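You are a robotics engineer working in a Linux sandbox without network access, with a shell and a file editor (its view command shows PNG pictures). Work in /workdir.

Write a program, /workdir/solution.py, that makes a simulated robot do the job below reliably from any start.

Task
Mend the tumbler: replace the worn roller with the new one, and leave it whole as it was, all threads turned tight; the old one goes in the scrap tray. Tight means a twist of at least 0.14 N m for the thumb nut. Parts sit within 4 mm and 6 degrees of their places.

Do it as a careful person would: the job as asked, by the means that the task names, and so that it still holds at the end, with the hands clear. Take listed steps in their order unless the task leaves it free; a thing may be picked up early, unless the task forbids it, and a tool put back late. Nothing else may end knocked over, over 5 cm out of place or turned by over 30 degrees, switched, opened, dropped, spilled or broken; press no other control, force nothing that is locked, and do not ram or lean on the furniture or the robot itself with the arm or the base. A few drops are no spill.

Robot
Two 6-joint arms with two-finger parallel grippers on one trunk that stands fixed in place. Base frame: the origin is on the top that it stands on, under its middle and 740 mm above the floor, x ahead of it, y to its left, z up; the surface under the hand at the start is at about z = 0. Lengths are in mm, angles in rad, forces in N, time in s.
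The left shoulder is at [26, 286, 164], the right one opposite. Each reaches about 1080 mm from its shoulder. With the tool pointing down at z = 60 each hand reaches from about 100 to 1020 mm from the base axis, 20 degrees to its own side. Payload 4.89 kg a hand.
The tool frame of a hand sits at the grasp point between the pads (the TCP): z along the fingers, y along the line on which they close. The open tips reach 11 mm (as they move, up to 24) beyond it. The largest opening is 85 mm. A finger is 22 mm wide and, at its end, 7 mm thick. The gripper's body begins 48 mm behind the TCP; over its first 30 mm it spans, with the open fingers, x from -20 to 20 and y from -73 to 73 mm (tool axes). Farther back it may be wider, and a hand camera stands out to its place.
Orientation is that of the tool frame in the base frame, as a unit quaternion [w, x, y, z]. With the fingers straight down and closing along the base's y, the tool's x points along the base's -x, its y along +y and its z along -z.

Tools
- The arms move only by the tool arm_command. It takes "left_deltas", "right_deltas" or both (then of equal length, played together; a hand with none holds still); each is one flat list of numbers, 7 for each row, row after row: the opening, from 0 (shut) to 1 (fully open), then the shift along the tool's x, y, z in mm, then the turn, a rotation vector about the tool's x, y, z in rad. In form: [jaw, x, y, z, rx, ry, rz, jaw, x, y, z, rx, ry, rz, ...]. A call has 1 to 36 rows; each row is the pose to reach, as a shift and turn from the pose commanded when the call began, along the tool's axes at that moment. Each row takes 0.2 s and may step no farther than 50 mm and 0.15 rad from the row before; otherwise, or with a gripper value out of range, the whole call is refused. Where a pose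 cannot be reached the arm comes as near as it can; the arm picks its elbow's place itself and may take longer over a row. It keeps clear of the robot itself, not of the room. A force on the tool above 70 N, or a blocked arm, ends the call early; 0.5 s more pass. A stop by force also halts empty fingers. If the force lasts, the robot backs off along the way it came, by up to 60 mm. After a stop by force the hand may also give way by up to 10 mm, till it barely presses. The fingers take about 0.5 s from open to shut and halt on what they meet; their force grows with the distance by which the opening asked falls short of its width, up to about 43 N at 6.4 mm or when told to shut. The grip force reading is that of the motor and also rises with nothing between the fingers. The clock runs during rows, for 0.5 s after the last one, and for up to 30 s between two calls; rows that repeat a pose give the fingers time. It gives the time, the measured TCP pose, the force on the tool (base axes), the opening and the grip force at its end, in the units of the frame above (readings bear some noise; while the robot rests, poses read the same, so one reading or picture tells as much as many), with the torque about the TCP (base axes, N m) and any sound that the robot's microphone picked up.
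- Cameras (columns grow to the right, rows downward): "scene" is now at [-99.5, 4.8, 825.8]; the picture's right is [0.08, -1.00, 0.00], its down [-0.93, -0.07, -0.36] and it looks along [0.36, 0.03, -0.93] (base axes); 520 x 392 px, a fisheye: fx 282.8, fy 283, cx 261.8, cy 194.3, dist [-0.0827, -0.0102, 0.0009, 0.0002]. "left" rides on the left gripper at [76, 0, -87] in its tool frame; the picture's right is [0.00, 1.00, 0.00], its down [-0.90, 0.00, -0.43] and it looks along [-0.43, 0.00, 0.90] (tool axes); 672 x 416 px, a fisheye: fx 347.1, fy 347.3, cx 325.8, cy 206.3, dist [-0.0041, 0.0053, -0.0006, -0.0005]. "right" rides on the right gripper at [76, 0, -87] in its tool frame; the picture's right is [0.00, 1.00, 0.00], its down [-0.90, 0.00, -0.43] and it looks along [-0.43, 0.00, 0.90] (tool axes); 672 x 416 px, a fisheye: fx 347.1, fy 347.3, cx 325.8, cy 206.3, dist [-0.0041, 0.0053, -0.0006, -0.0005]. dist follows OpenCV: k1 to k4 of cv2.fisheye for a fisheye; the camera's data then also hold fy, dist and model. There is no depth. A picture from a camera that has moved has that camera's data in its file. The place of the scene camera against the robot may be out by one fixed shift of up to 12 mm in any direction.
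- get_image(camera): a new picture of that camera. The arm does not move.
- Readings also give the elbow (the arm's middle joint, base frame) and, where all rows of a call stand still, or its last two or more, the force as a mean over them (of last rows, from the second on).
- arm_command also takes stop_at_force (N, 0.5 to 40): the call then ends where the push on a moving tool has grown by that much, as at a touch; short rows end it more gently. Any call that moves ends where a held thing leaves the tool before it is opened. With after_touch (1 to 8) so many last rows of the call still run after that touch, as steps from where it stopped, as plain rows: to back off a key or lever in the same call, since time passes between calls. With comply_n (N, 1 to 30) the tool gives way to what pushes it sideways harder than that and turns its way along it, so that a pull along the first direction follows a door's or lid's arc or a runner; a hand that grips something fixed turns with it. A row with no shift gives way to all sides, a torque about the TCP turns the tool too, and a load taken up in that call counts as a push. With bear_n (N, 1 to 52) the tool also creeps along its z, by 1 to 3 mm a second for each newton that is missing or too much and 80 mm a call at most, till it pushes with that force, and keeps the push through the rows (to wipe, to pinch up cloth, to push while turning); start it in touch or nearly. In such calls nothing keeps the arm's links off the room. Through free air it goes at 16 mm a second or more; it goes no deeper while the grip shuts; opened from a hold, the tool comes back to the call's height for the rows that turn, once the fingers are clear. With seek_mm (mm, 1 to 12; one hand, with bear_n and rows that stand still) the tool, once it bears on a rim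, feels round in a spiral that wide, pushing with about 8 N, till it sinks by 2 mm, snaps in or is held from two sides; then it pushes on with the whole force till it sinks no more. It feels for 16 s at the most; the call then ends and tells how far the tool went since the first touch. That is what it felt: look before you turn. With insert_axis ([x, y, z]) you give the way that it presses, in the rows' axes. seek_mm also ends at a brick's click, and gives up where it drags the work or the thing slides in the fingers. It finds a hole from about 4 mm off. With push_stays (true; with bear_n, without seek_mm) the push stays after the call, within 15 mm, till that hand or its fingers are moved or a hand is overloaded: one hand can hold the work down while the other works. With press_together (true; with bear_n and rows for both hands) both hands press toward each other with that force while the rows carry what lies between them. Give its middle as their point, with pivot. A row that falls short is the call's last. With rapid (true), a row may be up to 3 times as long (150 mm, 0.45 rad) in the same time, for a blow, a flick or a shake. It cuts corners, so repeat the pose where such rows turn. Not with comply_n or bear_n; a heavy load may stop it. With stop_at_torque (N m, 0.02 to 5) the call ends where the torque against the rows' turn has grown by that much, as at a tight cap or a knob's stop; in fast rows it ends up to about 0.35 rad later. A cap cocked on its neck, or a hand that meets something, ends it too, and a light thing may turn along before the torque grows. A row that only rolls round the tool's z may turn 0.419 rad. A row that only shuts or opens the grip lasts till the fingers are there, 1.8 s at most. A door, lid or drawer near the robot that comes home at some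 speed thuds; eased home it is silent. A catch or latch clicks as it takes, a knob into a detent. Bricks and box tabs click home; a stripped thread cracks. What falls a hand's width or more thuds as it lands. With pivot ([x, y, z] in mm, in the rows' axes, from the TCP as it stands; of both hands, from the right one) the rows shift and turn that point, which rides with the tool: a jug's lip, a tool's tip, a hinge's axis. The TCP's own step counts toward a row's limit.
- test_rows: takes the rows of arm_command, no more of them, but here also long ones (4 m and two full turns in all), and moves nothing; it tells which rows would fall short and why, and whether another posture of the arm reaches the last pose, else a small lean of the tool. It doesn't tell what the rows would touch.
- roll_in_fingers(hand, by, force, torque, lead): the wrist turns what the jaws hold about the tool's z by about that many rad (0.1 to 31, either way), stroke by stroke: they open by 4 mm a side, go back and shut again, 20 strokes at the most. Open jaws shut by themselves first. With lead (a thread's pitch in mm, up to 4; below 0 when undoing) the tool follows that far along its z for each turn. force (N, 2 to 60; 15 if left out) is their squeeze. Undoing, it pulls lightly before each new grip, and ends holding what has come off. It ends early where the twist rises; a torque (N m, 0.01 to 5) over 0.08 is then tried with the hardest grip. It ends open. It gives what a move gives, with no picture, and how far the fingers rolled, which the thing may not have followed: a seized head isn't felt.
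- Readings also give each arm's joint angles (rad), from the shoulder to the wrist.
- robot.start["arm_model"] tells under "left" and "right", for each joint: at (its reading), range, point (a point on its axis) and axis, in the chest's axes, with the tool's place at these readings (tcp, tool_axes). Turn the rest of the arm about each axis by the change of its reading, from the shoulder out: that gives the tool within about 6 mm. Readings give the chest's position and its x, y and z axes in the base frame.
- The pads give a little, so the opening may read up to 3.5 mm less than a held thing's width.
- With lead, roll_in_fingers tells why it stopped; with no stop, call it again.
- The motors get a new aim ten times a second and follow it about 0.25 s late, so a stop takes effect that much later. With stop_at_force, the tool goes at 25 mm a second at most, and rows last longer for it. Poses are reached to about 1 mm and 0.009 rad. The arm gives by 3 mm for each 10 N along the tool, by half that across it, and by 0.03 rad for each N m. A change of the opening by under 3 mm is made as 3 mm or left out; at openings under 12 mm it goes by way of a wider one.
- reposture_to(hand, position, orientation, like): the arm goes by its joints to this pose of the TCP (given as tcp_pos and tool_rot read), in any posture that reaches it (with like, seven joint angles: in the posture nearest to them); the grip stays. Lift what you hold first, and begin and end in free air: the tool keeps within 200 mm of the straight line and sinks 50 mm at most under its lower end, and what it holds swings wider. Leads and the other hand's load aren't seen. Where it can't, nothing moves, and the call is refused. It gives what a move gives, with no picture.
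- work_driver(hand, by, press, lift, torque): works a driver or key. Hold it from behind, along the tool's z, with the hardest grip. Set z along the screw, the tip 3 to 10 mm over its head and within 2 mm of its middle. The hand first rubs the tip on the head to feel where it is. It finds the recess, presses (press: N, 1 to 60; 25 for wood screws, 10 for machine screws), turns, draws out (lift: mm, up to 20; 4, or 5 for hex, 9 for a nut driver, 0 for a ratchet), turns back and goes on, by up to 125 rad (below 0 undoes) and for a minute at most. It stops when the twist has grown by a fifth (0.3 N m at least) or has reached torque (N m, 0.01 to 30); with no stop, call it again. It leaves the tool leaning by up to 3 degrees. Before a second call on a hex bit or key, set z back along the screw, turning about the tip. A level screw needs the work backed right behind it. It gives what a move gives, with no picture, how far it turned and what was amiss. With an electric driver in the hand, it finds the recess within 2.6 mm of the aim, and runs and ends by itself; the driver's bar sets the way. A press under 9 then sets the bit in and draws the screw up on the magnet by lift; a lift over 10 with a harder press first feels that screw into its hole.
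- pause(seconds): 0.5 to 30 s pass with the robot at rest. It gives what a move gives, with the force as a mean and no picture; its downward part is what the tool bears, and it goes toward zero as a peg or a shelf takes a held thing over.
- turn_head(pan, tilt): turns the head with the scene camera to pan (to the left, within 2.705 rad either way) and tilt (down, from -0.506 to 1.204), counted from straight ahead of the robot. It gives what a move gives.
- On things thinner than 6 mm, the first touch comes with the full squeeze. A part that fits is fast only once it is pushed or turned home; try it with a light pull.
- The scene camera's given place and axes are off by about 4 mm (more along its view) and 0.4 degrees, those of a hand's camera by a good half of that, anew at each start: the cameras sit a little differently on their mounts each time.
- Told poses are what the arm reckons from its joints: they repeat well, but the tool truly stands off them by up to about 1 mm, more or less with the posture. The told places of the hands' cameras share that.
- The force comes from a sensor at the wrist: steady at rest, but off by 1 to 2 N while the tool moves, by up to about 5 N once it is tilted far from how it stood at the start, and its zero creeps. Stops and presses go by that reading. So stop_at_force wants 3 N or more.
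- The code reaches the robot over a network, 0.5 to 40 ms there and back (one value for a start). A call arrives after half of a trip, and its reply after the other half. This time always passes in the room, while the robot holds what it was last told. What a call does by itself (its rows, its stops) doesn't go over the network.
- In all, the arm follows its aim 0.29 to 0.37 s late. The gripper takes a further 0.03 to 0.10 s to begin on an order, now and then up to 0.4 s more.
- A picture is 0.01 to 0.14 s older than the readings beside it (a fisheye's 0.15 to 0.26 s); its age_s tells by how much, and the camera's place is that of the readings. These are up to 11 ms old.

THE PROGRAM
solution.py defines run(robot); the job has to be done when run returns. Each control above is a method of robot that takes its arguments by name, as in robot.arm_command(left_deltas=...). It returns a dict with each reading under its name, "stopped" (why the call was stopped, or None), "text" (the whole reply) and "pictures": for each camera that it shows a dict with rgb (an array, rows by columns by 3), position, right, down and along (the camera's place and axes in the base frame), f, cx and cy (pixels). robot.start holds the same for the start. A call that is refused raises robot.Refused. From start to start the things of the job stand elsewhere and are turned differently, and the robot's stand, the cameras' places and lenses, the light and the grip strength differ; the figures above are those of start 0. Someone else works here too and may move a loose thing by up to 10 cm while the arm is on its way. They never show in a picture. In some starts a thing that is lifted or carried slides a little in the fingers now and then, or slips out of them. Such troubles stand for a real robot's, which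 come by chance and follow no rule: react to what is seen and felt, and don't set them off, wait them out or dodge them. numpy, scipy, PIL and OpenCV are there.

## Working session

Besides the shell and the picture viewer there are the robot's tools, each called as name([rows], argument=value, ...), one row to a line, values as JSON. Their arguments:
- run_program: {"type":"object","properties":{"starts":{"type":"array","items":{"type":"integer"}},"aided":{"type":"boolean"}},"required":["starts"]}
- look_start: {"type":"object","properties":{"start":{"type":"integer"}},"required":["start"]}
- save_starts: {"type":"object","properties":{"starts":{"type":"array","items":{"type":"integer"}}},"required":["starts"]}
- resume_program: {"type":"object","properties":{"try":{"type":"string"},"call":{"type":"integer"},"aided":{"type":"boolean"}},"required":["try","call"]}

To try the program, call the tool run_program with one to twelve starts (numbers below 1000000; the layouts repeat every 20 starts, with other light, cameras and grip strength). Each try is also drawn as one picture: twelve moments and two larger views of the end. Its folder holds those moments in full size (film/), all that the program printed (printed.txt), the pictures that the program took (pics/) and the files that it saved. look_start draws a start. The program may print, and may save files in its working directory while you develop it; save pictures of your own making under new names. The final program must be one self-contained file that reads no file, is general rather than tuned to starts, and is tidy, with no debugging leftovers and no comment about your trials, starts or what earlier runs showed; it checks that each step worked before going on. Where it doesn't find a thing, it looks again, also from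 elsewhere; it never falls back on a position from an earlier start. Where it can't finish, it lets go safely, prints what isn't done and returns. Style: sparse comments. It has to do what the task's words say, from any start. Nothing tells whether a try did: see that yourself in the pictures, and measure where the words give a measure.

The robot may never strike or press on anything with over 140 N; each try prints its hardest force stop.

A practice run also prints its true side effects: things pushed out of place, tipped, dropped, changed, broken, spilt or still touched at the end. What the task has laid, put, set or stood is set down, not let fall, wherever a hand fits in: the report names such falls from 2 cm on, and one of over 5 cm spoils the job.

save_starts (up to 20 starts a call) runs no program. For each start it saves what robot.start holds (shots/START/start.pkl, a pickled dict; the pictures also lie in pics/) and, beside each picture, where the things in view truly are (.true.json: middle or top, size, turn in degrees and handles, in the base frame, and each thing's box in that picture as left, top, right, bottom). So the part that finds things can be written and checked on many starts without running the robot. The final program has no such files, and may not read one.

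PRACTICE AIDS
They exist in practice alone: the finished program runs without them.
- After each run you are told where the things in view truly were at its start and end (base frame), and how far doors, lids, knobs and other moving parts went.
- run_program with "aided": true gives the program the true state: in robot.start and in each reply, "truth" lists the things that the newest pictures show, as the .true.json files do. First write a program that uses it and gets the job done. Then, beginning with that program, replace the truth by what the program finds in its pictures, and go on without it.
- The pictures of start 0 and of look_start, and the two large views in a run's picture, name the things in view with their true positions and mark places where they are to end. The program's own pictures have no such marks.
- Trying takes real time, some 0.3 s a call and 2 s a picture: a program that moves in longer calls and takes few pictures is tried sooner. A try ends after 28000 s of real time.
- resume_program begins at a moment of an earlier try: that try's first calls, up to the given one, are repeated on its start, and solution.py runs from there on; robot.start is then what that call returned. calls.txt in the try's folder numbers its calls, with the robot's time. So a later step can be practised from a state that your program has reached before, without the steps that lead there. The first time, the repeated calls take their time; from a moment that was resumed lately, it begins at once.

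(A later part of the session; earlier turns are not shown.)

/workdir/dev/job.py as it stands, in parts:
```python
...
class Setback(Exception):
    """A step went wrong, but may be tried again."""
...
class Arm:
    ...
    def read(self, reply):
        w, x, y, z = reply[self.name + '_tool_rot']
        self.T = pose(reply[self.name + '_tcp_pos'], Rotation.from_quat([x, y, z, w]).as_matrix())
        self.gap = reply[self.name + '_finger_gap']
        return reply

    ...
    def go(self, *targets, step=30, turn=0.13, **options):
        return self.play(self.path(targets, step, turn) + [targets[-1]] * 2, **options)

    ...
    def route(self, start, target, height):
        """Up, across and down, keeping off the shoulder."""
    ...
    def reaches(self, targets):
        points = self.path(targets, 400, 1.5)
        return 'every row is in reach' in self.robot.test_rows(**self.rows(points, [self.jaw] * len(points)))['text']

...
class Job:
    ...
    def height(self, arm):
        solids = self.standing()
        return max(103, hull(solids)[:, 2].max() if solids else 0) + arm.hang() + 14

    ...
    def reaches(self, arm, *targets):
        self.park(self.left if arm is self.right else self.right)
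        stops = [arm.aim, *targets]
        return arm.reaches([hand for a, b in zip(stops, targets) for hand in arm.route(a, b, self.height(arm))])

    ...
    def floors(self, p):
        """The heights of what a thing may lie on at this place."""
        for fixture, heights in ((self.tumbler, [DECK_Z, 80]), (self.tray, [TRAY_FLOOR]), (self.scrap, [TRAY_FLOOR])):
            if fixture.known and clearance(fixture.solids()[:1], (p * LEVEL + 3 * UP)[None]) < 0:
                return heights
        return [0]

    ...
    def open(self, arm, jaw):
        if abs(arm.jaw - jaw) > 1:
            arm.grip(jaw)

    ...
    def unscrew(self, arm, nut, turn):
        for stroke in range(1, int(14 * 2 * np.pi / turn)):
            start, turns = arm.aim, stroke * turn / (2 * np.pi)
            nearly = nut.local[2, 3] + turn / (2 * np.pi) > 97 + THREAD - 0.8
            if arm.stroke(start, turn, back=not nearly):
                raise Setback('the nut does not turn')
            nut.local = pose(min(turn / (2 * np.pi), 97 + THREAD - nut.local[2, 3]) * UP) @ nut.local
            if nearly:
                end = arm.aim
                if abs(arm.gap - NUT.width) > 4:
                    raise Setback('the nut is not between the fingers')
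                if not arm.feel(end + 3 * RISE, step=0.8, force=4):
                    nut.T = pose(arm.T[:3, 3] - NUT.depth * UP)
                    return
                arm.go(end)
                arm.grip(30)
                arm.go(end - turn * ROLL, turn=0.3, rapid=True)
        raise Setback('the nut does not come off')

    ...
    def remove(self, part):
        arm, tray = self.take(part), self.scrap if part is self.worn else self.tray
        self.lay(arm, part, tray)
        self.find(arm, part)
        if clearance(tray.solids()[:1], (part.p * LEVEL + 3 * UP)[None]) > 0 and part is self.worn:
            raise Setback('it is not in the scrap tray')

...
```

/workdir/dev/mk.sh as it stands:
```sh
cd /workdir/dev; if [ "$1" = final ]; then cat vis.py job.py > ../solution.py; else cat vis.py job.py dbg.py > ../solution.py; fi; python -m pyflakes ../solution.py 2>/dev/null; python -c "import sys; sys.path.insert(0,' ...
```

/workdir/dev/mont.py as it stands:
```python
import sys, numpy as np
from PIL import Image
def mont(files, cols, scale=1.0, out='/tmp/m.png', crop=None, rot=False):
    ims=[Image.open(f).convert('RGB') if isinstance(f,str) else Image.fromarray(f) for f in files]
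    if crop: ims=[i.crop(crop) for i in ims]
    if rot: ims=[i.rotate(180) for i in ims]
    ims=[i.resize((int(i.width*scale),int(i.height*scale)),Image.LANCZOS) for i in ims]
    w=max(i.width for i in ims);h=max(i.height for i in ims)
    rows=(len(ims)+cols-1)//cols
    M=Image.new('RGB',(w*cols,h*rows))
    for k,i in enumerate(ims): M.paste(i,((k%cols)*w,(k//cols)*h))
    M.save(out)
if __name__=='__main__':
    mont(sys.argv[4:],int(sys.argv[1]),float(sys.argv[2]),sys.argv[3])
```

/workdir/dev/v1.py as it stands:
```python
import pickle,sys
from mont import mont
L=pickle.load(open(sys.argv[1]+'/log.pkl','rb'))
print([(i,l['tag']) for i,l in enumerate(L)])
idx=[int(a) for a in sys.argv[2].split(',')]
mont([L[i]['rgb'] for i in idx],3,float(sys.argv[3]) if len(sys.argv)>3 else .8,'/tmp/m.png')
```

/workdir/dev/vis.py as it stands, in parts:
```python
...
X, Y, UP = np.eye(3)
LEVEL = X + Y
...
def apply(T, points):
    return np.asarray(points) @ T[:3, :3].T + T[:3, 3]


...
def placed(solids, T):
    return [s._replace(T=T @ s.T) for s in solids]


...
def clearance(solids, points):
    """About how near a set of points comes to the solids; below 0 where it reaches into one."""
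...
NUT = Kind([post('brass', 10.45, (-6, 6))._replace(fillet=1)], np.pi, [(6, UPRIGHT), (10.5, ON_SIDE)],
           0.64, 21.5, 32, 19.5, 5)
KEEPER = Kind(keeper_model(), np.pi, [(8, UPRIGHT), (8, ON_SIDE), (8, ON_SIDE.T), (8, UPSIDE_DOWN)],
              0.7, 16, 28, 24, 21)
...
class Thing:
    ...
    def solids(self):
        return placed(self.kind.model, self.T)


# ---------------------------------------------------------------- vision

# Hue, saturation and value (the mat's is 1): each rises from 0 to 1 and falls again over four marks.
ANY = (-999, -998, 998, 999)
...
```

```bash
cd /workdir; cut -c1-230 runs/011_start1/out.txt
```

```text
  16 #0 sight tumbler True q [0.57] [335.3 -52.9   1.7] err [-2.6  2.1  1.7] -0 tilt 0
calibrated left [0.57, 0.45, 0.66, 0.64] [ 1.5 -3.2  1.2] err [ 0.   0.3 -0. ] -0 tilt 0
  32 #4 sight tumbler True q [0.62] [335.7 -55.    3.8] err [-2.2  0.   3.8] -0 tilt 0
calibrated right [0.64, 0.63] [ 1.4 -2.6  5. ] err [0.2 0.7 0. ] -0 tilt 0
39 == remove barrel
  44 #8 sight tumbler True q [0.63] [338.  -54.5  -0.1] err [ 0.2  0.5 -0.1] -0 tilt 0
  44 #8 sight barrel True q [0.71] [  0.8  -0.2 101.7] err [-0.1 -0.3  0.6] -0 tilt 0
  took barrel right yaw 1.60 [ 0.   0.  10.1] gap 49.9
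  58 #9 sight parts tray True q [0.43] [ 348.2 -295.6   -1.1] err [-2.8 -0.6 -8.1] 1 tilt 0
   66 r [ 399.1 -345.3   43.8] f [-0.6  0.3 -1.2] gap 49.9 | row 11 (right hand): F by as much as 
  release barrel at [ 399.1 -345.4   33.7]
  69 #10 sight barrel True q [0.57] [ 399.3 -345.    32.6] err [-0.7  0.   1.6] -0 tilt 0
69 == remove thumb nut
  73 #11 sight tumbler True q [0.62] [337.8 -54.3  -0.3] err [ 0.   0.7 -0.3] -0 tilt 0
  73 #11 sight thumb nut True q [0.76] [62.1  0.  96.9] err [-0.   0.6 -0.4] 0 tilt 0
  took thumb nut right yaw 2.70 [ 0.  -0.  19.5] gap 21.4
  146 #12 sight parts tray True q [0.44] [ 352.2 -295.7   -1.2] err [ 1.2 -0.7 -8.2] 0 tilt 0
   154 r [ 397.4 -245.7   29.5] f [-0.6  0.5  0.8] gap 21.4 | row 12 (right hand): F by as much as 
  release thumb nut at [ 397.4 -245.7   10. ]
  157 #13 sight thumb nut True q [0.74, 0.76] [ 399.6 -245.6    6. ] err [ 2.6 -0.6 -4. ] 0 tilt 0
157 == remove thumb nut
  160 #14 sight tumbler True q [0.64] [338.5 -54.5  -0.6] err [ 0.7  0.5 -0.6] -0 tilt 0
  160 #14 sight thumb nut True q [0.73] [-61.9   0.   96.8] err [ 0.4  0.3 -0.8] 0 tilt 0
  took thumb nut right yaw 2.93 [-0.   0.  19.5] gap 21.1
   238 r [369.1 -89.3 142.6] f [-0.3  0.4 -0.2] gap 0.0 | row 5 (right hand): the held thing left the tool; the commanded  
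thumb nut: it slipped out of the fingers; trying again
  244 #15 sight thumb nut True q [0.03, 0.06, 0.06, 0.06, '..', 17, 0.52] [334.4 -13.4  61. ] err [ 0.4 -0.4  0. ] 0 tilt 90
  247 #16 sight thumb nut True q [0.56, 0.55, 0.4, 0.4, '..', 14, 0.56] [333.9 -12.6  61. ] err [-0.1  0.4  0. ] 0 tilt 90
   250 r [333.9 -12.3 125.7] f [-0.7  0.2  1.3] gap 32.0 | row 2 (right hand): F by as much as  
thumb nut: the fingers met something; trying again
  256 #17 sight thumb nut True q [0.48, 0.47, 0.19, 0.19, '..', 18, 0.48] [333.7 -12.3  61. ] err [-0.3  0.7  0. ] 0 tilt 90
   260 r [333.4 -12.4 114.5] f [-0.3  0.5  1.3] gap 32.0 | row 5 (right hand): F by as much as  
thumb nut: the fingers met something; trying again
  266 #18 sight thumb nut False q [0.42, 0.37, 0.03, 0.03, '..', 18, 0.42] [333.7 -12.3  61. ] err [-0.3  0.7  0. ] 0 tilt 90
  271 #19 sight thumb nut True q [0.51, 0.51, 0.11, 0.16, '..', 21, 0.75] [ 397.5 -240.9   14.8] err [0.5 4.1 4.8] 0 tilt 0
  275 #20 sight thumb nut True q [0.58, 0.54, 0.08, 0.11, '..', 10, 0.58] [ 398.1 -245.5   10.5] err [ 1.1 -0.5  0.5] 0 tilt 0
  283 #21 sight thumb nut True q [0.48, 0.45, 0.07, 0.11, 0.1, 0.12, 0.11, 0.12] [ 397.7 -245.3   10.5] err [ 0.7 -0.3  0.5] 0 tilt 0
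  took thumb nut right yaw 1.25 [ 0.5 -0.  19.3] gap 21.8
   291 r [ 432.4 -269.5  141.8] f [ 0.   0.1 -0.7] gap 21.8 |  ['right hand out of reach, approached as far as the arm can: row 12 (row 12: joint 6 at its end (1 is at the shoulder); short by 3.0 mm and 0.035 rad)']
thumb nut: the arm fell short; trying again
   294 r [ 432.2 -268.7  142.6] f [-0.4 -0.5 -0.7] gap 21.8 |  ['right hand out of reach, approached as far as the arm can: row 2 (row 2: joint 6 at its end (1 is at the shoulder); short by 5.0 mm and 0.052 rad)']
thumb nut: the arm fell short; trying again
   297 r [ 432.2 -268.7  142.6] f [-0.5 -0.3 -1.1] gap 21.8 |  ['right hand out of reach, approached as far as the arm can: row 2 (row 2: joint 6 at its end (1 is at the shoulder); short by 5.0 mm and 0.035 rad)']
thumb nut: the arm fell short; trying again
   300 r [ 431.8 -267.9  142.4] f [-0.7 -0.2 -0.2] gap 21.8 |  ['right hand out of reach, approached as far as the arm can: row 2 (row 2: joint 6 at its end (1 is at the shoulder); short by 5.0 mm and 0.035 rad)']
thumb nut: the arm fell short; trying again
   303 r [ 431.9 -267.9  142.4] f [-0.7 -0.2 -0.1] gap 21.8 |  ['right hand out of reach, approached as far as the arm can: row 2 (row 2: joint 6 at its end (1 is at the shoulder); short by 5.0 mm and 0.035 rad)']
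thumb nut: the arm fell short; trying again
Stopped: thumb nut: the arm fell short. Not done: remove thumb nut, remove keeper, remove keeper, remove worn roller, install new roller, install keeper, install keeper, install thumb nut, install thumb nut, install barrel
   306 r [ 431.9 -267.9  142.5] f [-0.6 -0.6 -0.5] gap 21.8 |  ['right hand out of reach, approached as far as the arm can: row 2 (row 2: joint 6 at its end (1 is at the shoulder); short by 5.0 mm and 0.035 rad)']
Traceback (most recent call last):
  File "solution.py", line 1043, in mend
    self.persist(*steps[0])
    ~~~~~~~~~~~~^^^^^^^^^^^
  File "solution.py", line 1065, in g
    r = f(self, *a, **k)
  File "solution.py", line 1035, in persist
    raise GiveUp(f'{part.name}: {trouble}')
<run_path>.GiveUp: thumb nut: the arm fell short

During handling of the above exception, another exception occurred:

Traceback (most recent call last):
  File "solution.py", line 1115, in run
    CUR['t'] = 0; STATE['job'] = job = Job(Spy()); job.mend()
                                                   ~~~~~~~~^^
  File "solution.py", line 1048, in mend
    self.let_go()
    ~~~~~~~~~~~^^
  File "solution.py", line 1020, in let_go
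    self.lay(arm, part, self.scrap if part is self.worn else self.tray)
    ~~~~~~~~^^^^^^^^^^^^^^^^^^^^^^^^^^^^^^^^^^^^^^^^^^^^^^^^^^^^^^^^^^^
  File "solution.py", line 916, in lay
    self.travel(arm, planned + (self.height(arm) - planned[2]) * RISE)
    ~~~~~~~~~~~^^^^^^^^^^^^^^^^^^^^^^^^^^^^^^^^^^^^^^^^^^^^^^^^^^^^^^^
  File "solution.py", line 602, in travel
    if arm.go(*arm.route(arm.aim, target, self.height(arm)), step=35 if arm.load else 48, turn=0.3, rapid=True):
       ~~~~~~^^^^^^^^^^^^^^^^^^^^^^^^^^^^^^^^^^^^^^^^^^^^^^^^^^^^^^^^^^^^^^^^^^^^^^^^^^^^^^^^^^^^^^^^^^^^^^^^^^
  File "solution.py", line 518, in go
    return self.play(self.path(targets, step, turn) + [targets[-1]] * 2, **options)
           ~~~~~~~~~^^^^^^^^^^^^^^^^^^^^^^^^^^^^^^^^^^^^^^^^^^^^^^^^^^^^^^^^^^^^^^^
  File "solution.py", line 1065, in g
    r = f(self, *a, **k)
  File "solution.py", line 512, in play
    raise Setback('the arm fell short')
<run_path>.Setback: the arm fell short
```

```bash
cd /workdir/dev; python v1.py ../runs/011_start1 9,13,14,15,16,19 0.75 >/dev/null
```

```text
(no output)
```

View /tmp/m.png

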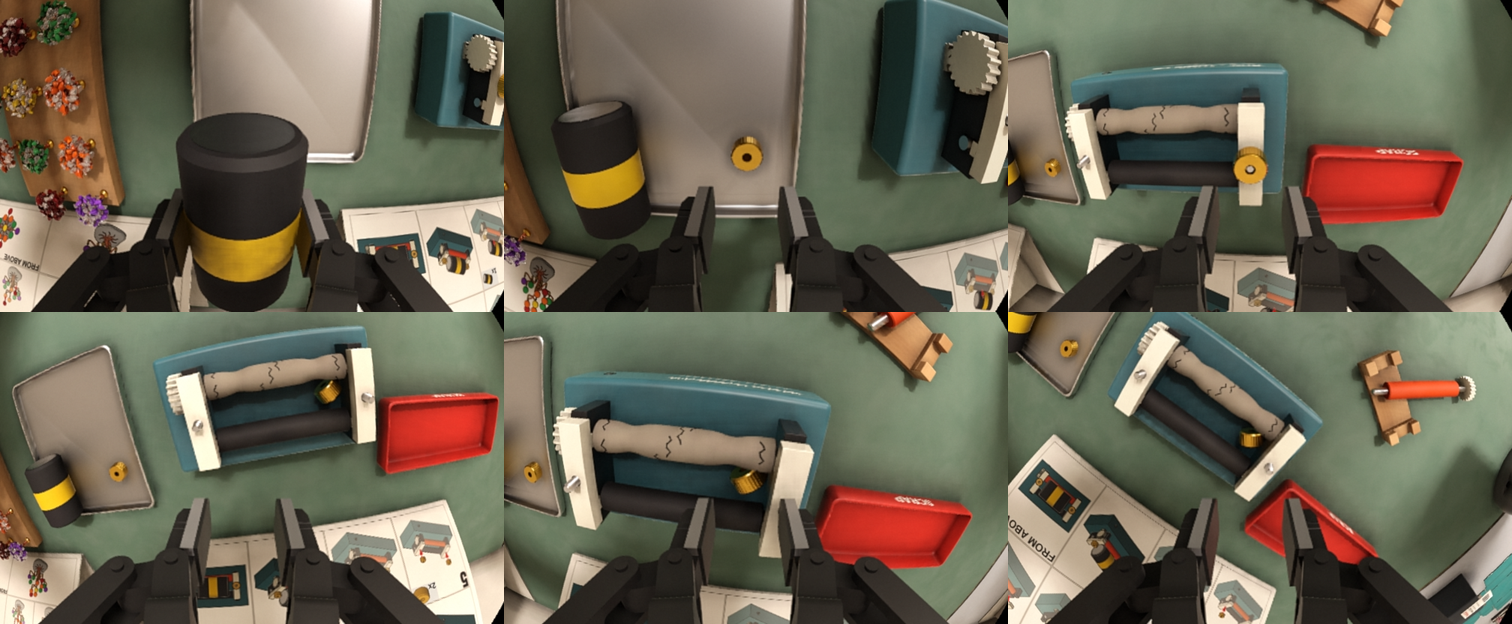

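```bash
cd /workdir; python - <<'E'
import json,glob
for s in range(20):
    d=json.load(open(glob.glob(f'shots/{s}/pics/*scene.true.json')[0]))
    L=d if isinstance(d,list) else d.get('things',d)
    o={t['name']:t for t in L if 'centre' in t or 'middle' in t}
    f=lambda n:(o[n].get('centre'),o[n].get('yaw')) if n in o else None
    print(s,f('rock tumbler base'),f('leaflet'),o['leaflet'].get('size') if 'leaflet' in o else '',f('steel parts tray'),f('scrap tray'))
E
```

```text
0 ([397.0, -76.0, 51.0], -136.0) ([620.0, -50.0, 133.0], -90.0) [420.0, 193.0, 265.0] None ([401.0, 165.0, 14.0], -90.0)
1 ([338.0, -60.0, 51.0], -88.0) ([616.0, -9.0, 133.0], -91.0) [420.0, 193.0, 265.0] ([351.0, -295.0, 7.0], -90.0) ([401.0, 165.0, 14.0], -90.0)
2 ([190.0, 2.0, 51.0], -66.0) ([559.0, -24.0, 133.0], -86.0) [420.0, 193.0, 265.0] None ([351.0, 215.0, 14.0], -90.0)
3 ([278.0, -74.0, 51.0], -98.0) ([581.0, -61.0, 133.0], -87.0) [420.0, 193.0, 265.0] ([351.0, -295.0, 7.0], -90.0) ([401.0, 165.0, 14.0], -90.0)
4 ([359.0, -83.0, 51.0], -94.0) ([630.0, -600.0, 133.0], -90.0) [420.0, 193.0, 265.0] None ([401.0, 165.0, 14.0], -90.0)
5 ([264.0, -80.0, 51.0], -82.0) ([593.0, -108.0, 133.0], -87.0) [420.0, 193.0, 265.0] None ([401.0, 165.0, 14.0], -90.0)
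6 ([415.0, -70.0, 51.0], -101.0) ([602.0, -81.0, 133.0], -91.0) [420.0, 193.0, 265.0] ([351.0, -295.0, 7.0], -90.0) ([401.0, 165.0, 14.0], -90.0)
7 ([238.0, -20.0, 51.0], -53.0) ([615.0, -107.0, 133.0], -88.0) [420.0, 193.0, 265.0] ([351.0, -295.0, 7.0], -90.0) ([401.0, 165.0, 14.0], -90.0)
8 ([417.0, -61.0, 51.0], -81.0) ([615.0, -39.0, 133.0], -89.0) [420.0, 193.0, 265.0] ([351.0, -295.0, 7.0], -90.0) ([401.0, 165.0, 14.0], -90.0)
9 ([217.0, -13.0, 51.0], -89.0) ([615.0, -87.0, 133.0], -90.0) [420.0, 193.0, 265.0] ([351.0, -295.0, 7.0], -90.0) ([416.0, 99.0, 14.0], 83.0)
10 ([297.0, -63.0, 51.0], -124.0) ([536.0, 3.0, 133.0], -89.0) [420.0, 193.0, 265.0] ([301.0, -295.0, 7.0], -90.0) ([351.0, 165.0, 14.0], -90.0)
11 ([197.0, -89.0, 51.0], -78.0) ([580.0, -600.0, 133.0], -90.0) [420.0, 193.0, 265.0] ([301.0, -295.0, 7.0], -90.0) ([351.0, 165.0, 14.0], -90.0)
12 ([140.0, -16.0, 51.0], -78.0) ([542.0, -21.0, 133.0], -91.0) [420.0, 193.0, 265.0] ([301.0, -295.0, 7.0], -90.0) ([368.0, -14.0, 14.0], 82.0)
13 ([187.0, -21.0, 51.0], -110.0) ([630.0, -600.0, 133.0], -90.0) [420.0, 193.0, 265.0] ([351.0, -295.0, 7.0], -90.0) ([401.0, 165.0, 14.0], -90.0)
14 ([399.0, -74.0, 51.0], -95.0) ([601.0, -51.0, 133.0], -91.0) [420.0, 193.0, 265.0] ([351.0, -295.0, 7.0], -90.0) ([375.0, 184.0, 14.0], 94.0)
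15 ([233.0, -74.0, 51.0], -106.0) ([600.0, -48.0, 133.0], -94.0) [420.0, 193.0, 265.0] ([351.0, -295.0, 7.0], -90.0) ([401.0, 165.0, 14.0], -90.0)
16 ([279.0, -58.0, 51.0], -86.0) ([585.0, 58.0, 133.0], -98.0) [420.0, 193.0, 265.0] ([351.0, -295.0, 7.0], -90.0) None
17 ([366.0, -13.0, 51.0], -52.0) ([581.0, 16.0, 133.0], -90.0) [420.0, 193.0, 265.0] ([351.0, -245.0, 7.0], -90.0) ([401.0, 215.0, 14.0], -90.0)
18 ([389.0, -57.0, 51.0], -82.0) ([593.0, -93.0, 133.0], -90.0) [420.0, 193.0, 265.0] ([351.0, -295.0, 7.0], -90.0) ([401.0, 165.0, 14.0], -90.0)
19 ([225.0, -81.0, 51.0], -131.0) ([530.0, -600.0, 133.0], -90.0) [420.0, 193.0, 265.0] ([251.0, -295.0, 7.0], -90.0) None
```

View /workdir/runs/011_start1/film.png

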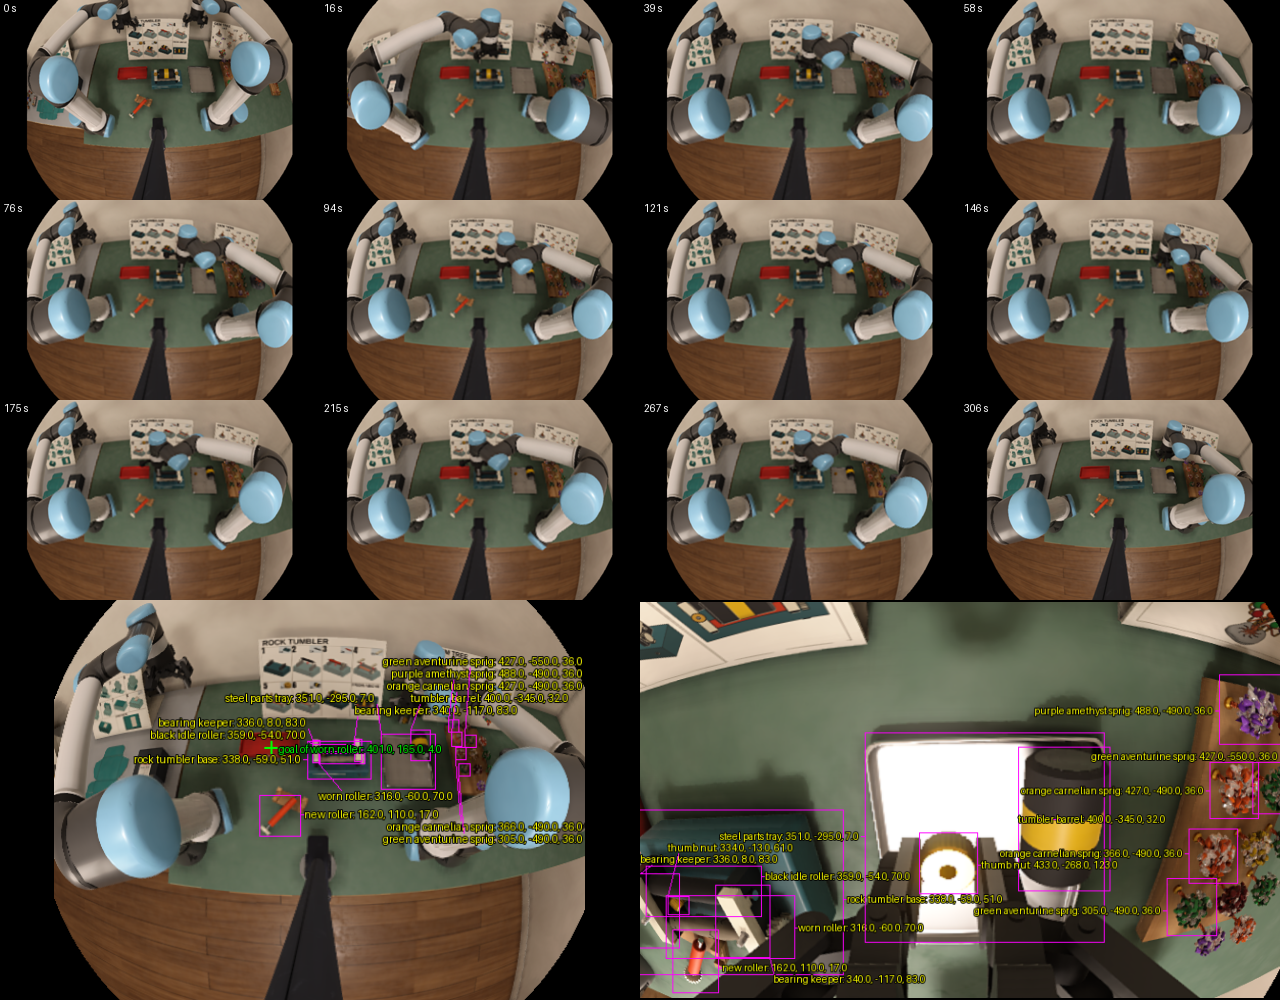

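```bash
cd /workdir/dev; python - <<'E'
s=open('job.py').read()
s=s.replace("""        if arm.go(*arm.route(arm.aim, target, self.height(arm)), step=35 if arm.load else 48, turn=0.3, rapid=True):
            raise Setback('the hand met something on its way')
""","""        way = arm.route(arm.aim, target, self.height(arm))
        if arm.load and arm.load.kind in (NUT, KEEPER):
            way = next((way for way in self.detours(way[0], way[-2]) if arm.reaches(way)), way[:-1]) + [target]
        if arm.go(*way, step=35 if arm.load else 48, turn=0.3, rapid=True):
            raise Setback('the hand met something on its way')

    def detours(self, a, b):
        \"\"\"Ways over the tumbler's end and round it: a small part that fell into it would be hard to get out.\"\"\"
        if self.tumbler.under(b[:3]) and not self.tumbler.under(a[:3]):
            return [way[::-1] for way in self.detours(b, a)]
        if self.tumbler.under(b[:3]) or not self.tumbler.under(a[:3]):
            return []
        end, ways = 120 * np.sign(apply(np.linalg.inv(self.tumbler.T), a[:3])[0]), []
        for side in (-80, 80):
            stops = [a[:3]]
            for corner in apply(self.tumbler.T, [[end, 0, a[2]], [end, side, a[2]], [-end, side, a[2]]]):
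                if any(self.tumbler.under(p, 12) for p in np.linspace(stops[-1], b[:3], 30)):
                    stops.append(corner)
            stops = np.array(stops + [b[:3]])
            gone = np.r_[0, np.linalg.norm(np.diff(stops, axis=0), axis=1).cumsum()]
            way = np.c_[stops, a[3:] + np.outer(gone / gone[-1], (b - a)[3:])]
            ways.append((gone[-1] + abs(stops[:, 0] - 280).max(), list(way)))
        return [way for _, way in sorted(ways, key=lambda w: w[0])]
""")
s=s.replace("if fixture.known and clearance(fixture.solids()[:1], (p * LEVEL + 3 * UP)[None]) < 0:","if fixture.known and fixture.under(p):")
s=s.replace("if clearance(tray.solids()[:1], (part.p * LEVEL + 3 * UP)[None]) > 0 and part is self.worn:","if part is self.worn and not tray.under(part.p):")
s=s.replace("arm.load.kind in (NUT, KEEPER)","arm.load in self.nuts + self.keepers")
s=s.replace("start, turns = arm.aim, stroke * turn / (2 * np.pi)","start = arm.aim").replace("for stroke in range(1, int(14 * 2 * np.pi / turn)):","for _ in range(int(14 * 2 * np.pi / turn)):")
open('job.py','w').write(s)
s=open('vis.py').read()
s=s.replace("""        return placed(self.kind.model, self.T)
""","""        return placed(self.kind.model, self.T)

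    def under(self, p, margin=0):
        foot = self.solids()[0]
        return (abs(apply(np.linalg.inv(foot.T), p)) < foot.half + margin)[:2].all()
""")
open('vis.py','w').write(s)
E
sh mk.sh
```

```text
1146 ../solution.py
```

run_program(starts=[0,1,7], aided=true)

```text
start 0: the program ran to its end; ended at 1188 s after 554 calls; force stops 0; side effects: none; picture: runs/012_start0/film.png
truly, at the start (base frame, mm): rock tumbler base middle [397.0, -76.0, 51.0], turned -136.0 degrees; black idle roller middle [416.0, -89.0, 70.0], turned -136.0 degrees; new roller middle [219.0, 15.0, 12.0], turned -86.0 degrees; bearing keeper middle [445.0, -29.0, 83.0], turned -135.0 degrees; bearing keeper middle [357.0, -116.0, 83.0], turned -136.0 degrees; tumbler barrel middle [401.0, -73.0, 101.0], turned -136.0 degrees; thumb nut middle [445.0, -29.0, 97.0], turned -136.0 degrees; thumb nut middle [357.0, -116.0, 97.0], turned -136.0 degrees; worn roller middle [382.0, -60.0, 70.0], turned -136.0 degrees; scrap tray top [401.0, 165.0, 4.0], turned -90.0 degrees; leaflet middle [620.0, -50.0, 133.0], turned -90.0 degrees; purple amethyst sprig middle [488.0, -490.0, 36.0], turned -90.0 degrees; orange carnelian sprig middle [427.0, -490.0, 36.0], turned -90.0 degrees; scrap tray middle [401.0, 165.0, 14.0], turned -90.0 degrees; red garnet sprig middle [488.0, -550.0, 36.0], turned -90.0 degrees; orange carnelian sprig middle [366.0, -490.0, 36.0], turned -90.0 degrees
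truly, at the end (base frame, mm): rock tumbler base middle [394.0, -73.0, 51.0], turned -136.0 degrees; black idle roller middle [414.0, -85.0, 70.0], turned -136.0 degrees; new roller middle [378.0, -57.0, 70.0], turned -136.0 degrees; bearing keeper middle [308.0, -281.0, 12.0], turned -90.0 degrees; bearing keeper middle [309.0, -245.0, 12.0], turned -90.0 degrees; tumbler barrel middle [402.0, -345.0, 32.0], turned 180.0 degrees; thumb nut middle [431.0, -273.0, 10.0], turned 146.0 degrees; thumb nut middle [397.0, -245.0, 10.0], turned 168.0 degrees; worn roller middle [400.0, 161.0, 16.0], turned -90.0 degrees; scrap tray top [401.0, 165.0, 4.0], turned -90.0 degrees; orange carnelian sprig middle [427.0, -490.0, 36.0], turned -90.0 degrees; orange carnelian sprig middle [366.0, -490.0, 36.0], turned -90.0 degrees; purple amethyst sprig middle [488.0, -490.0, 36.0], turned -90.0 degrees; green aventurine sprig middle [305.0, -490.0, 36.0], turned -90.0 degrees; green aventurine sprig middle [427.0, -550.0, 36.0], turned -90.0 degrees; yellow citrine sprig middle [366.0, -550.0, 36.0], turned -90.0 degrees
keeper: it does not go home; trying again
keeper: it does not go home; trying again
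keeper: it does not go home; trying again
keeper: it does not go home; trying again
keeper: it does not go home; trying again
keeper: it does not go home; trying again
keeper: it does not go home; trying again
keeper: it does not go home; trying again
Stopped: keeper: it does not go home. Not done: install keeper, install keeper, install thumb nut, install thu

start 1: the program ran to its end; ended at 1578 s after 597 calls; force stops 0; side effects: none; picture: runs/012_start1/film.png
truly, at the start (base frame, mm): rock tumbler base middle [338.0, -60.0, 51.0], turned -88.0 degrees; black idle roller middle [360.0, -54.0, 70.0], turned -88.0 degrees; new roller middle [162.0, 110.0, 17.0], turned 139.0 degrees; bearing keeper middle [336.0, 8.0, 83.0], turned -88.0 degrees; bearing keeper middle [340.0, -117.0, 83.0], turned -88.0 degrees; tumbler barrel middle [338.0, -55.0, 101.0], turned -88.0 degrees; thumb nut middle [336.0, 7.0, 97.0], turned -88.0 degrees; thumb nut middle [340.0, -117.0, 97.0], turned -88.0 degrees; worn roller middle [316.0, -60.0, 70.0], turned -88.0 degrees; scrap tray top [401.0, 165.0, 4.0], turned -90.0 degrees; leaflet middle [616.0, -9.0, 133.0], turned -91.0 degrees; scrap tray middle [401.0, 165.0, 14.0], turned -90.0 degrees; purple amethyst sprig middle [488.0, -490.0, 36.0], turned -90.0 degrees; steel parts tray middle [351.0, -295.0, 7.0], turned -90.0 degrees; orange carnelian sprig middle [427.0, -490.0, 36.0], turned -90.0 degrees; red garnet sprig middle [488.0, -550.0, 36.0], turned -90.0 degrees
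truly, at the end (base frame, mm): rock tumbler base middle [332.0, -68.0, 51.0], turned -91.0 degrees; black idle roller middle [354.0, -64.0, 70.0], turned -91.0 degrees; new roller middle [309.0, -68.0, 70.0], turned -91.0 degrees; bearing keeper middle [333.0, -1.0, 83.0], turned -90.0 degrees; bearing keeper middle [331.0, -125.0, 83.0], turned -90.0 degrees; tumbler barrel middle [332.0, -64.0, 100.0], turned -91.0 degrees; thumb nut middle [333.0, -1.0, 97.0], turned -130.0 degrees; thumb nut middle [331.0, -125.0, 97.0], turned -1.0 degrees; worn roller middle [400.0, 171.0, 16.0], turned 90.0 degrees; scrap tray top [401.0, 165.0, 4.0], turned -90.0 degrees; orange carnelian sprig middle [427.0, -490.0, 36.0], turned -90.0 degrees; orange carnelian sprig middle [366.0, -490.0, 36.0], turned -90.0 degrees; purple amethyst sprig middle [488.0, -490.0, 36.0], turned -90.0 degrees; green aventurine sprig middle [305.0, -490.0, 36.0], turned -90.0 degrees; green aventurine sprig middle [427.0, -550.0, 36.0], turned -90.0 degrees; yellow citrine sprig middle [366.0, -550.0, 36.0], turned -90.0 degrees
keeper: it does not go home; trying again
keeper: it does not go home; trying again
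keeper: it does not go home; trying again
keeper: it does not go home; trying again
keeper: it does not go home; trying again
thumb nut: it is not down and tight; trying again
The tumbler is mended.

start 7: the program ran to its end; ended at 425 s after 220 calls; force stops 0; side effects: none; picture: runs/012_start7/film.png
truly, at the start (base frame, mm): rock tumbler base middle [238.0, -20.0, 51.0], turned -53.0 degrees; black idle roller middle [253.0, -3.0, 70.0], turned -53.0 degrees; new roller middle [267.0, 244.0, 12.0], turned 90.0 degrees; bearing keeper middle [198.0, 34.0, 83.0], turned -53.0 degrees; bearing keeper middle [272.0, -66.0, 83.0], turned -53.0 degrees; tumbler barrel middle [235.0, -16.0, 101.0], turned -53.0 degrees; thumb nut middle [198.0, 34.0, 97.0], turned -53.0 degrees; thumb nut middle [272.0, -66.0, 97.0], turned -53.0 degrees; worn roller middle [220.0, -33.0, 70.0], turned -53.0 degrees; scrap tray top [401.0, 165.0, 4.0], turned -90.0 degrees; leaflet middle [615.0, -107.0, 133.0], turned -88.0 degrees; scrap tray middle [401.0, 165.0, 14.0], turned -90.0 degrees; roller cradle middle [309.0, 197.0, 13.0], turned -88.0 degrees; steel parts tray middle [351.0, -295.0, 7.0], turned -90.0 degrees
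truly, at the end (base frame, mm): rock tumbler base middle [238.0, -20.0, 51.0], turned -54.0 degrees; black idle roller middle [252.0, -3.0, 70.0], turned -53.0 degrees; new roller middle [267.0, 244.0, 12.0], turned 90.0 degrees; bearing keeper middle [308.0, -280.0, 12.0], turned -89.0 degrees; bearing keeper middle [308.0, -244.0, 12.0], turned -89.0 degrees; tumbler barrel middle [389.0, -345.0, 31.0], turned -180.0 degrees; thumb nut middle [432.0, -277.0, 10.0], turned -151.0 degrees; thumb nut middle [388.0, -245.0, 10.0], turned -120.0 degrees; worn roller middle [399.0, 167.0, 16.0], turned 90.0 degrees; scrap tray top [401.0, 165.0, 4.0], turned -90.0 degrees; orange carnelian sprig middle [427.0, -490.0, 36.0], turned -90.0 degrees; orange carnelian sprig middle [366.0, -490.0, 36.0], turned -90.0 degrees; purple amethyst sprig middle [488.0, -490.0, 36.0], turned -90.0 degrees; green aventurine sprig middle [305.0, -490.0, 36.0], turned -90.0 degrees; green aventurine sprig middle [427.0, -550.0, 36.0], turned -90.0 degrees; yellow citrine sprig middle [366.0, -550.0, 36.0], turned -90.0 degrees
new roller: the fingers met something; trying again
new roller: the fingers met something; trying again
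new roller: the fingers met something; trying again
new roller: the fingers met something; trying again
new roller: the fingers met something; trying again
new roller: the fingers met something; trying again
new roller: the fingers met something; trying again
new roller: the fingers met something; trying again
Stopped: new roller: the fingers met something. Not done: install new roller, install keeper, install keeper,
```

```bash
cd /workdir; grep -n "==" runs/012_start0/out.txt | tr '\n' ' '; echo; awk '/== remove keeper/{f=1} f' runs/012_start0/out.txt | cut -c1-150 | head -85
```

```text
5:41 == remove barrel 13:72 == remove thumb nut 21:155 == remove thumb nut 29:244 == remove keeper 37:271 == remove keeper 45:301 == remove worn roller 53:333 == install new roller 66:380 == install keeper 
244 == remove keeper
  247 #17 sight tumbler True q [0.59] [400.9 -72.2  -0.1] err [ 0.3  0.3 -0.1] 0 tilt 0
  247 #17 sight keeper True q [0.77] [62.  -0.5 84.3] err [0.2 0.8 1.1] 0 tilt 0
  took keeper right yaw -0.80 [ 0.2  0.  24.2] gap 16.1
  260 #18 sight parts tray True q [0.59] [ 353.3 -294.5   -0.9] err [ 2.3  0.5 -7.9] 0 tilt 0
   268 r [ 308.3 -244.5   37.1] f [ 0.7 -0.6  1.7] gap 16.1 | row 11 (right hand): F by as much as 
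  release keeper at [ 308.3 -244.6   12.9]
  271 #19 sight keeper True q [0.9, 0.89] [ 308.7 -244.2   12. ] err [-0.3  0.8  0. ] 0 tilt 0
271 == remove keeper
  274 #20 sight tumbler True q [0.56] [401.2 -72.3  -0.8] err [ 0.6  0.2 -0.8] 0 tilt 0
  274 #20 sight keeper True q [0.81] [-62.   -0.6  84.8] err [0.  0.5 1.1] 0 tilt 0
  took keeper right yaw -0.80 [-0.6  0.  23.9] gap 16.1
  290 #21 sight parts tray True q [0.57] [ 353.  -294.4   -1.1] err [ 2.   0.6 -8.1] 0 tilt 0
   298 r [ 307.6 -280.6   36.8] f [ 0.1 -0.9  1.5] gap 16.1 | row 10 (right hand): F by as much as 
  release keeper at [ 308.2 -280.6   12.9]
  301 #22 sight keeper True q [0.92, 0.91] [ 308.7 -280.7   12. ] err [0.7 0.3 0. ] 0 tilt 0
301 == remove worn roller
  308 #23 sight tumbler True q [0.57] [400.9 -72.2  -0.2] err [ 0.4  0.2 -0.2] 1 tilt 0
  308 #23 sight worn roller True q [0.5] [ -0.  -22.1  69.7] err [-0.3 -0.1 -0.5] 1 tilt 0
  took worn roller left yaw 0.78 [-3.4  0.  14.8] gap 19.1
  321 #24 sight scrap tray True q [0.68] [400.6 165.4  -0.2] err [ -0.4   0.4 -14.2] 0 tilt 0
   330 l [400.4 162.1  32.9] f [0.  0.3 0.5] gap 19.6 | row 13 (left hand): F by as much as  
  release worn roller at [400.4 165.4  18.1]
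  333 #25 sight worn roller True q [0.61] [400.5 166.1  15.2] err [ 0.6  0.1 -0.6] 1 tilt 2
333 == install new roller
  336 #26 sight new roller True q [0.42, 0.72, 0.46, 0.57, 0.32] [219.1  20.   12.5] err [0.5 0.  0.9] 0 tilt 2
  344 #27 sight new roller True q [0.7] [218.9  20.3  12.6] err [0.2 0.3 0.8] 0 tilt 2
  took new roller left yaw 1.65 [-2.3 -0.  14.6] gap 19.6
  352 #28 sight tumbler True q [0.6] [400.8 -72.1   0.3] err [0.3 0.4 0.3] 1 tilt 0
  hold new roller [0.67] [-2.6 -0.1 14.3] pitch -2.4 err [ 0.  -0.   0.8] 1 tilt 3
   360 l [383.3 -58.8  88.3] f [ 1.  -0.6 -1.2] gap 19.6 | row 15 (left hand): F by as much as  
  touch  [-0.1 -0.5  3.8  0.1 -0.3]
   377 l [382.1 -53.9  84.2] f [ 0.1 -2.7  6. ] gap 20.0 |  ['the left tool went since the first touch: [-1.3, 4.7, -2.1]']
  touch seek [-1.3  4.4 -0.3 -2.5 -1. ]
  release new roller at [ -2.4 -26.   69.7]
  380 #29 sight tumbler True q [0.57] [398.7 -68.4   0.1] err [0.1 1.1 0.1] 0 tilt 0
  380 #29 sight new roller True q [0.68] [ -1.3 -22.   70.2] err [-0.3  0.8  0.4] 0 tilt 0
380 == install keeper
  387 #30 sight keeper True q [0.9, 0.9] [ 308.7 -244.6   12. ] err [-0.3  0.4  0. ] 0 tilt 0
  393 #31 sight keeper True q [0.68, 0.68, 0.68, 0.68, '..', 32, 0.68] [ 308.5 -244.4   12. ] err [-0.5  0.6 -0. ] 0 tilt 0
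  took keeper right yaw 0.01 [ 0.5 -0.  23.5] gap 16.1
  404 #32 sight tumbler True q [0.61] [398.3 -69.   -0.4] err [-0.3  0.6 -0.4] -0 tilt 0
  hold keeper [0.79] [ 1.1 -0.  22.5] pitch 0.8 err [-0.7  1.6  1. ] 0 tilt 0
   412 r [ 354.2 -112.2  109.5] f [-0.3 -0.2  0.9] gap 16.1 | row 21 (right hand): F by as much as 
  touch  [-0.1  0.5  4.3 -0.  -0.4]
   418 r [ 354.  -111.1  106.4] f [ 0.1 -1.3  1. ] gap 16.1 | row 3 (right hand): it sank and bears again, or is held from two ['the right tool went s
  touch seek [-0.3  1.6  1.2  0.8  0.1]
  423 #33 sight tumbler True q [0.59] [398.2 -69.4  -0.4] err [-0.4  0.2 -0.4] -0 tilt 0
  hold keeper [0.76] [ 1.2  0.  22. ] pitch 1.1 err [-0.3  1.2  1.1] -0 tilt 0
   427 r [ 353.5 -113.3  127.9] f [ 0.  -0.3  0.5] gap 16.1 | row 4 (right hand): F by as much as  
  touch  [-0.8 -0.1 23.3  0.2  0.1]
   438 r [ 353.2 -111.8  106.4] f [ 0.1 -0.7  1.2] gap 16.1 | row 3 (right hand): it sank and bears again, or is held from two ['the right tool went s
  touch seek [-1.1  1.4  1.8  0.2  0.2]
  442 #34 sight tumbler True q [0.58] [398.2 -69.3  -0.5] err [-0.4  0.2 -0.5] -0 tilt 0
  hold keeper [0.73] [ 1.1  0.  21.8] pitch 1.1 err [-0.1  0.9  1.9] 1 tilt 0
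   447 r [ 354.  -112.8  127.8] f [ 0.5 -0.5  0.3] gap 16.1 | row 4 (right hand): F by as much as  
  touch  [-0.2  0.3 23.5 -0.3  0.1]
   453 r [ 353.4 -112.   106.3] f [ 0.8 -1.2  1.4] gap 16.1 | row 3 (right hand): it sank and bears again, or is held from two ['the right tool went s
  touch seek [-0.8  1.1  2.   1.3  0.2]
  457 #35 sight tumbler True q [0.6] [398.3 -69.3  -0.3] err [-0.3  0.3 -0.3] -0 tilt 0
  hold keeper [0.76] [ 0.9  0.1 21.8] pitch 1.2 err [-0.2  1.   1. ] 0 tilt 0
   462 r [ 354.3 -113.4  128.3] f [ 0.1 -0.6  1.8] gap 16.1 | row 4 (right hand): F by as much as  
  touch  [ 0.2 -0.5 23.8 -0.4 -0.1]
   470 r [ 353.5 -111.5  107.7] f [ 0.8 -1.   1.1] gap 16.1 | row 3 (right hand): it sank and bears again, or is held from two ['the right tool went s
  touch seek [-0.6  1.4  3.2  0.7 -0.5]
keeper: it does not go home; trying again
  477 #36 sight parts tray True q [0.53] [ 353.2 -294.3   -1. ] err [ 2.2  0.7 -8. ] 0 tilt 0
   485 r [ 309.3 -240.4   36.4] f [-0.3 -0.1  1.7] gap 16.1 | row 9 (right hand): F by as much as  
  release keeper at [ 308.4 -240.4   14.6]
  490 #37 sight keeper True q [0.92, 0.91] [ 309.1 -240.4   12. ] err [0.1 0.6 0. ] -0 tilt 0
  496 #38 sight keeper True q [0.69, 0.68, 0.69, 0.68, '..', 32, 0.69] [ 308.8 -240.6   12. ] err [-0.2  0.4 -0. ] 0 tilt 0
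  took keeper right yaw -0.00 [-0.2 -0.  23.9] gap 16.1
  507 #39 sight tumbler True q [0.59] [397.9 -69.5  -0.5] err [-0.7  0.1 -0.5] -0 tilt 0
  hold keeper [0.76] [ 0.3  0.1 22.8] pitch 0.9 err [-0.4  0.9  0.8] -0 tilt 0
   512 r [ 353.5 -112.4  128.2] f [-1.1  0.3  0.5] gap 16.1 | row 5 (right hand): F by as much as  
  touch  [ 0.2  0.3 22.9  0.4 -0. ]
   520 r [ 353.2 -110.4  107.1] f [ 0.1 -0.1  0.9] gap 16.1 | row 3 (right hand): it sank and bears again, or is held from two ['the right tool went s
  touch seek [-0.1  2.3  1.8 -0.  -0.2]
  524 #40 sight tumbler True q [0.6] [398.1 -69.2  -0.3] err [-0.6  0.3 -0.3] -0 tilt 0
  hold keeper [0.72] [ 0.5  0.1 22.4] pitch 1.1 err [-0.8  1.8  0.8] -0 tilt 0
   529 r [ 353.1 -112.3  128.4] f [0.1 1.  1.5] gap 16.1 | row 4 (right hand): F by as much as  
  touch  [-0.6  0.3 23.3  0.1 -0.5]
   538 r [ 353.5 -110.5  106.9] f [-1.5 -1.2  1.5] gap 16.1 | row 3 (right hand): it sank and bears again, or is held from two ['the right tool went s
  touch seek [-0.2  2.1  1.8  0.1  0.2]
  542 #41 sight tumbler True q [0.61] [398.2 -69.2  -0.3] err [-0.4  0.3 -0.3] -0 tilt 0
```

```bash
cd /workdir; awk '/== install new/{f=1} f' runs/012_start7/out.txt | cut -c1-150 | head -14
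```

```text
336 == install new roller
  338 #26 sight new roller True q [0.09, 0.55, 0.25, 0.5, 0.23] [266.7 239.   13.8] err [-0.3  0.   1.8] -0 tilt 2
   343 l [267.2 242.7  48.1] f [-0.2  0.2  1.3] gap 33.6 | row 11 (left hand): F by as much as  
new roller: the fingers met something; trying again
  350 #27 sight new roller True q [0.55, 0.55, 0.32, 0.48, 0.24] [266.6 238.9  14.7] err [-0.3 -0.1  2.6] -0 tilt 2
   354 l [265.8 227.1  48.2] f [ 0.8 -0.5  1.9] gap 33.6 | row 11 (left hand): F by as much as  
new roller: the fingers met something; trying again
  361 #28 sight new roller True q [0.55] [266.9 238.9  13.8] err [-0.1 -0.1  1.8] -0 tilt 2
   365 l [267.3 256.9  48.1] f [ 0.  -0.4  1.5] gap 33.6 | row 11 (left hand): F by as much as  
new roller: the fingers met something; trying again
  371 #29 sight new roller True q [0.55, 0.55, 0.11, 0.48, 0.11] [266.9 239.3  14.3] err [-0.1  0.3  2.2] -0 tilt 2
   376 l [267.7 242.4  48.2] f [ 0.7 -0.4  0.6] gap 34.1 | row 11 (left hand): F by as much as  
new roller: the fingers met something; trying again
  383 #30 sight new roller True q [0.55, 0.56, 0.33, 0.48, 0.25] [266.8 239.   14.6] err [-0.2 -0.   2.6] -0 tilt 2
```

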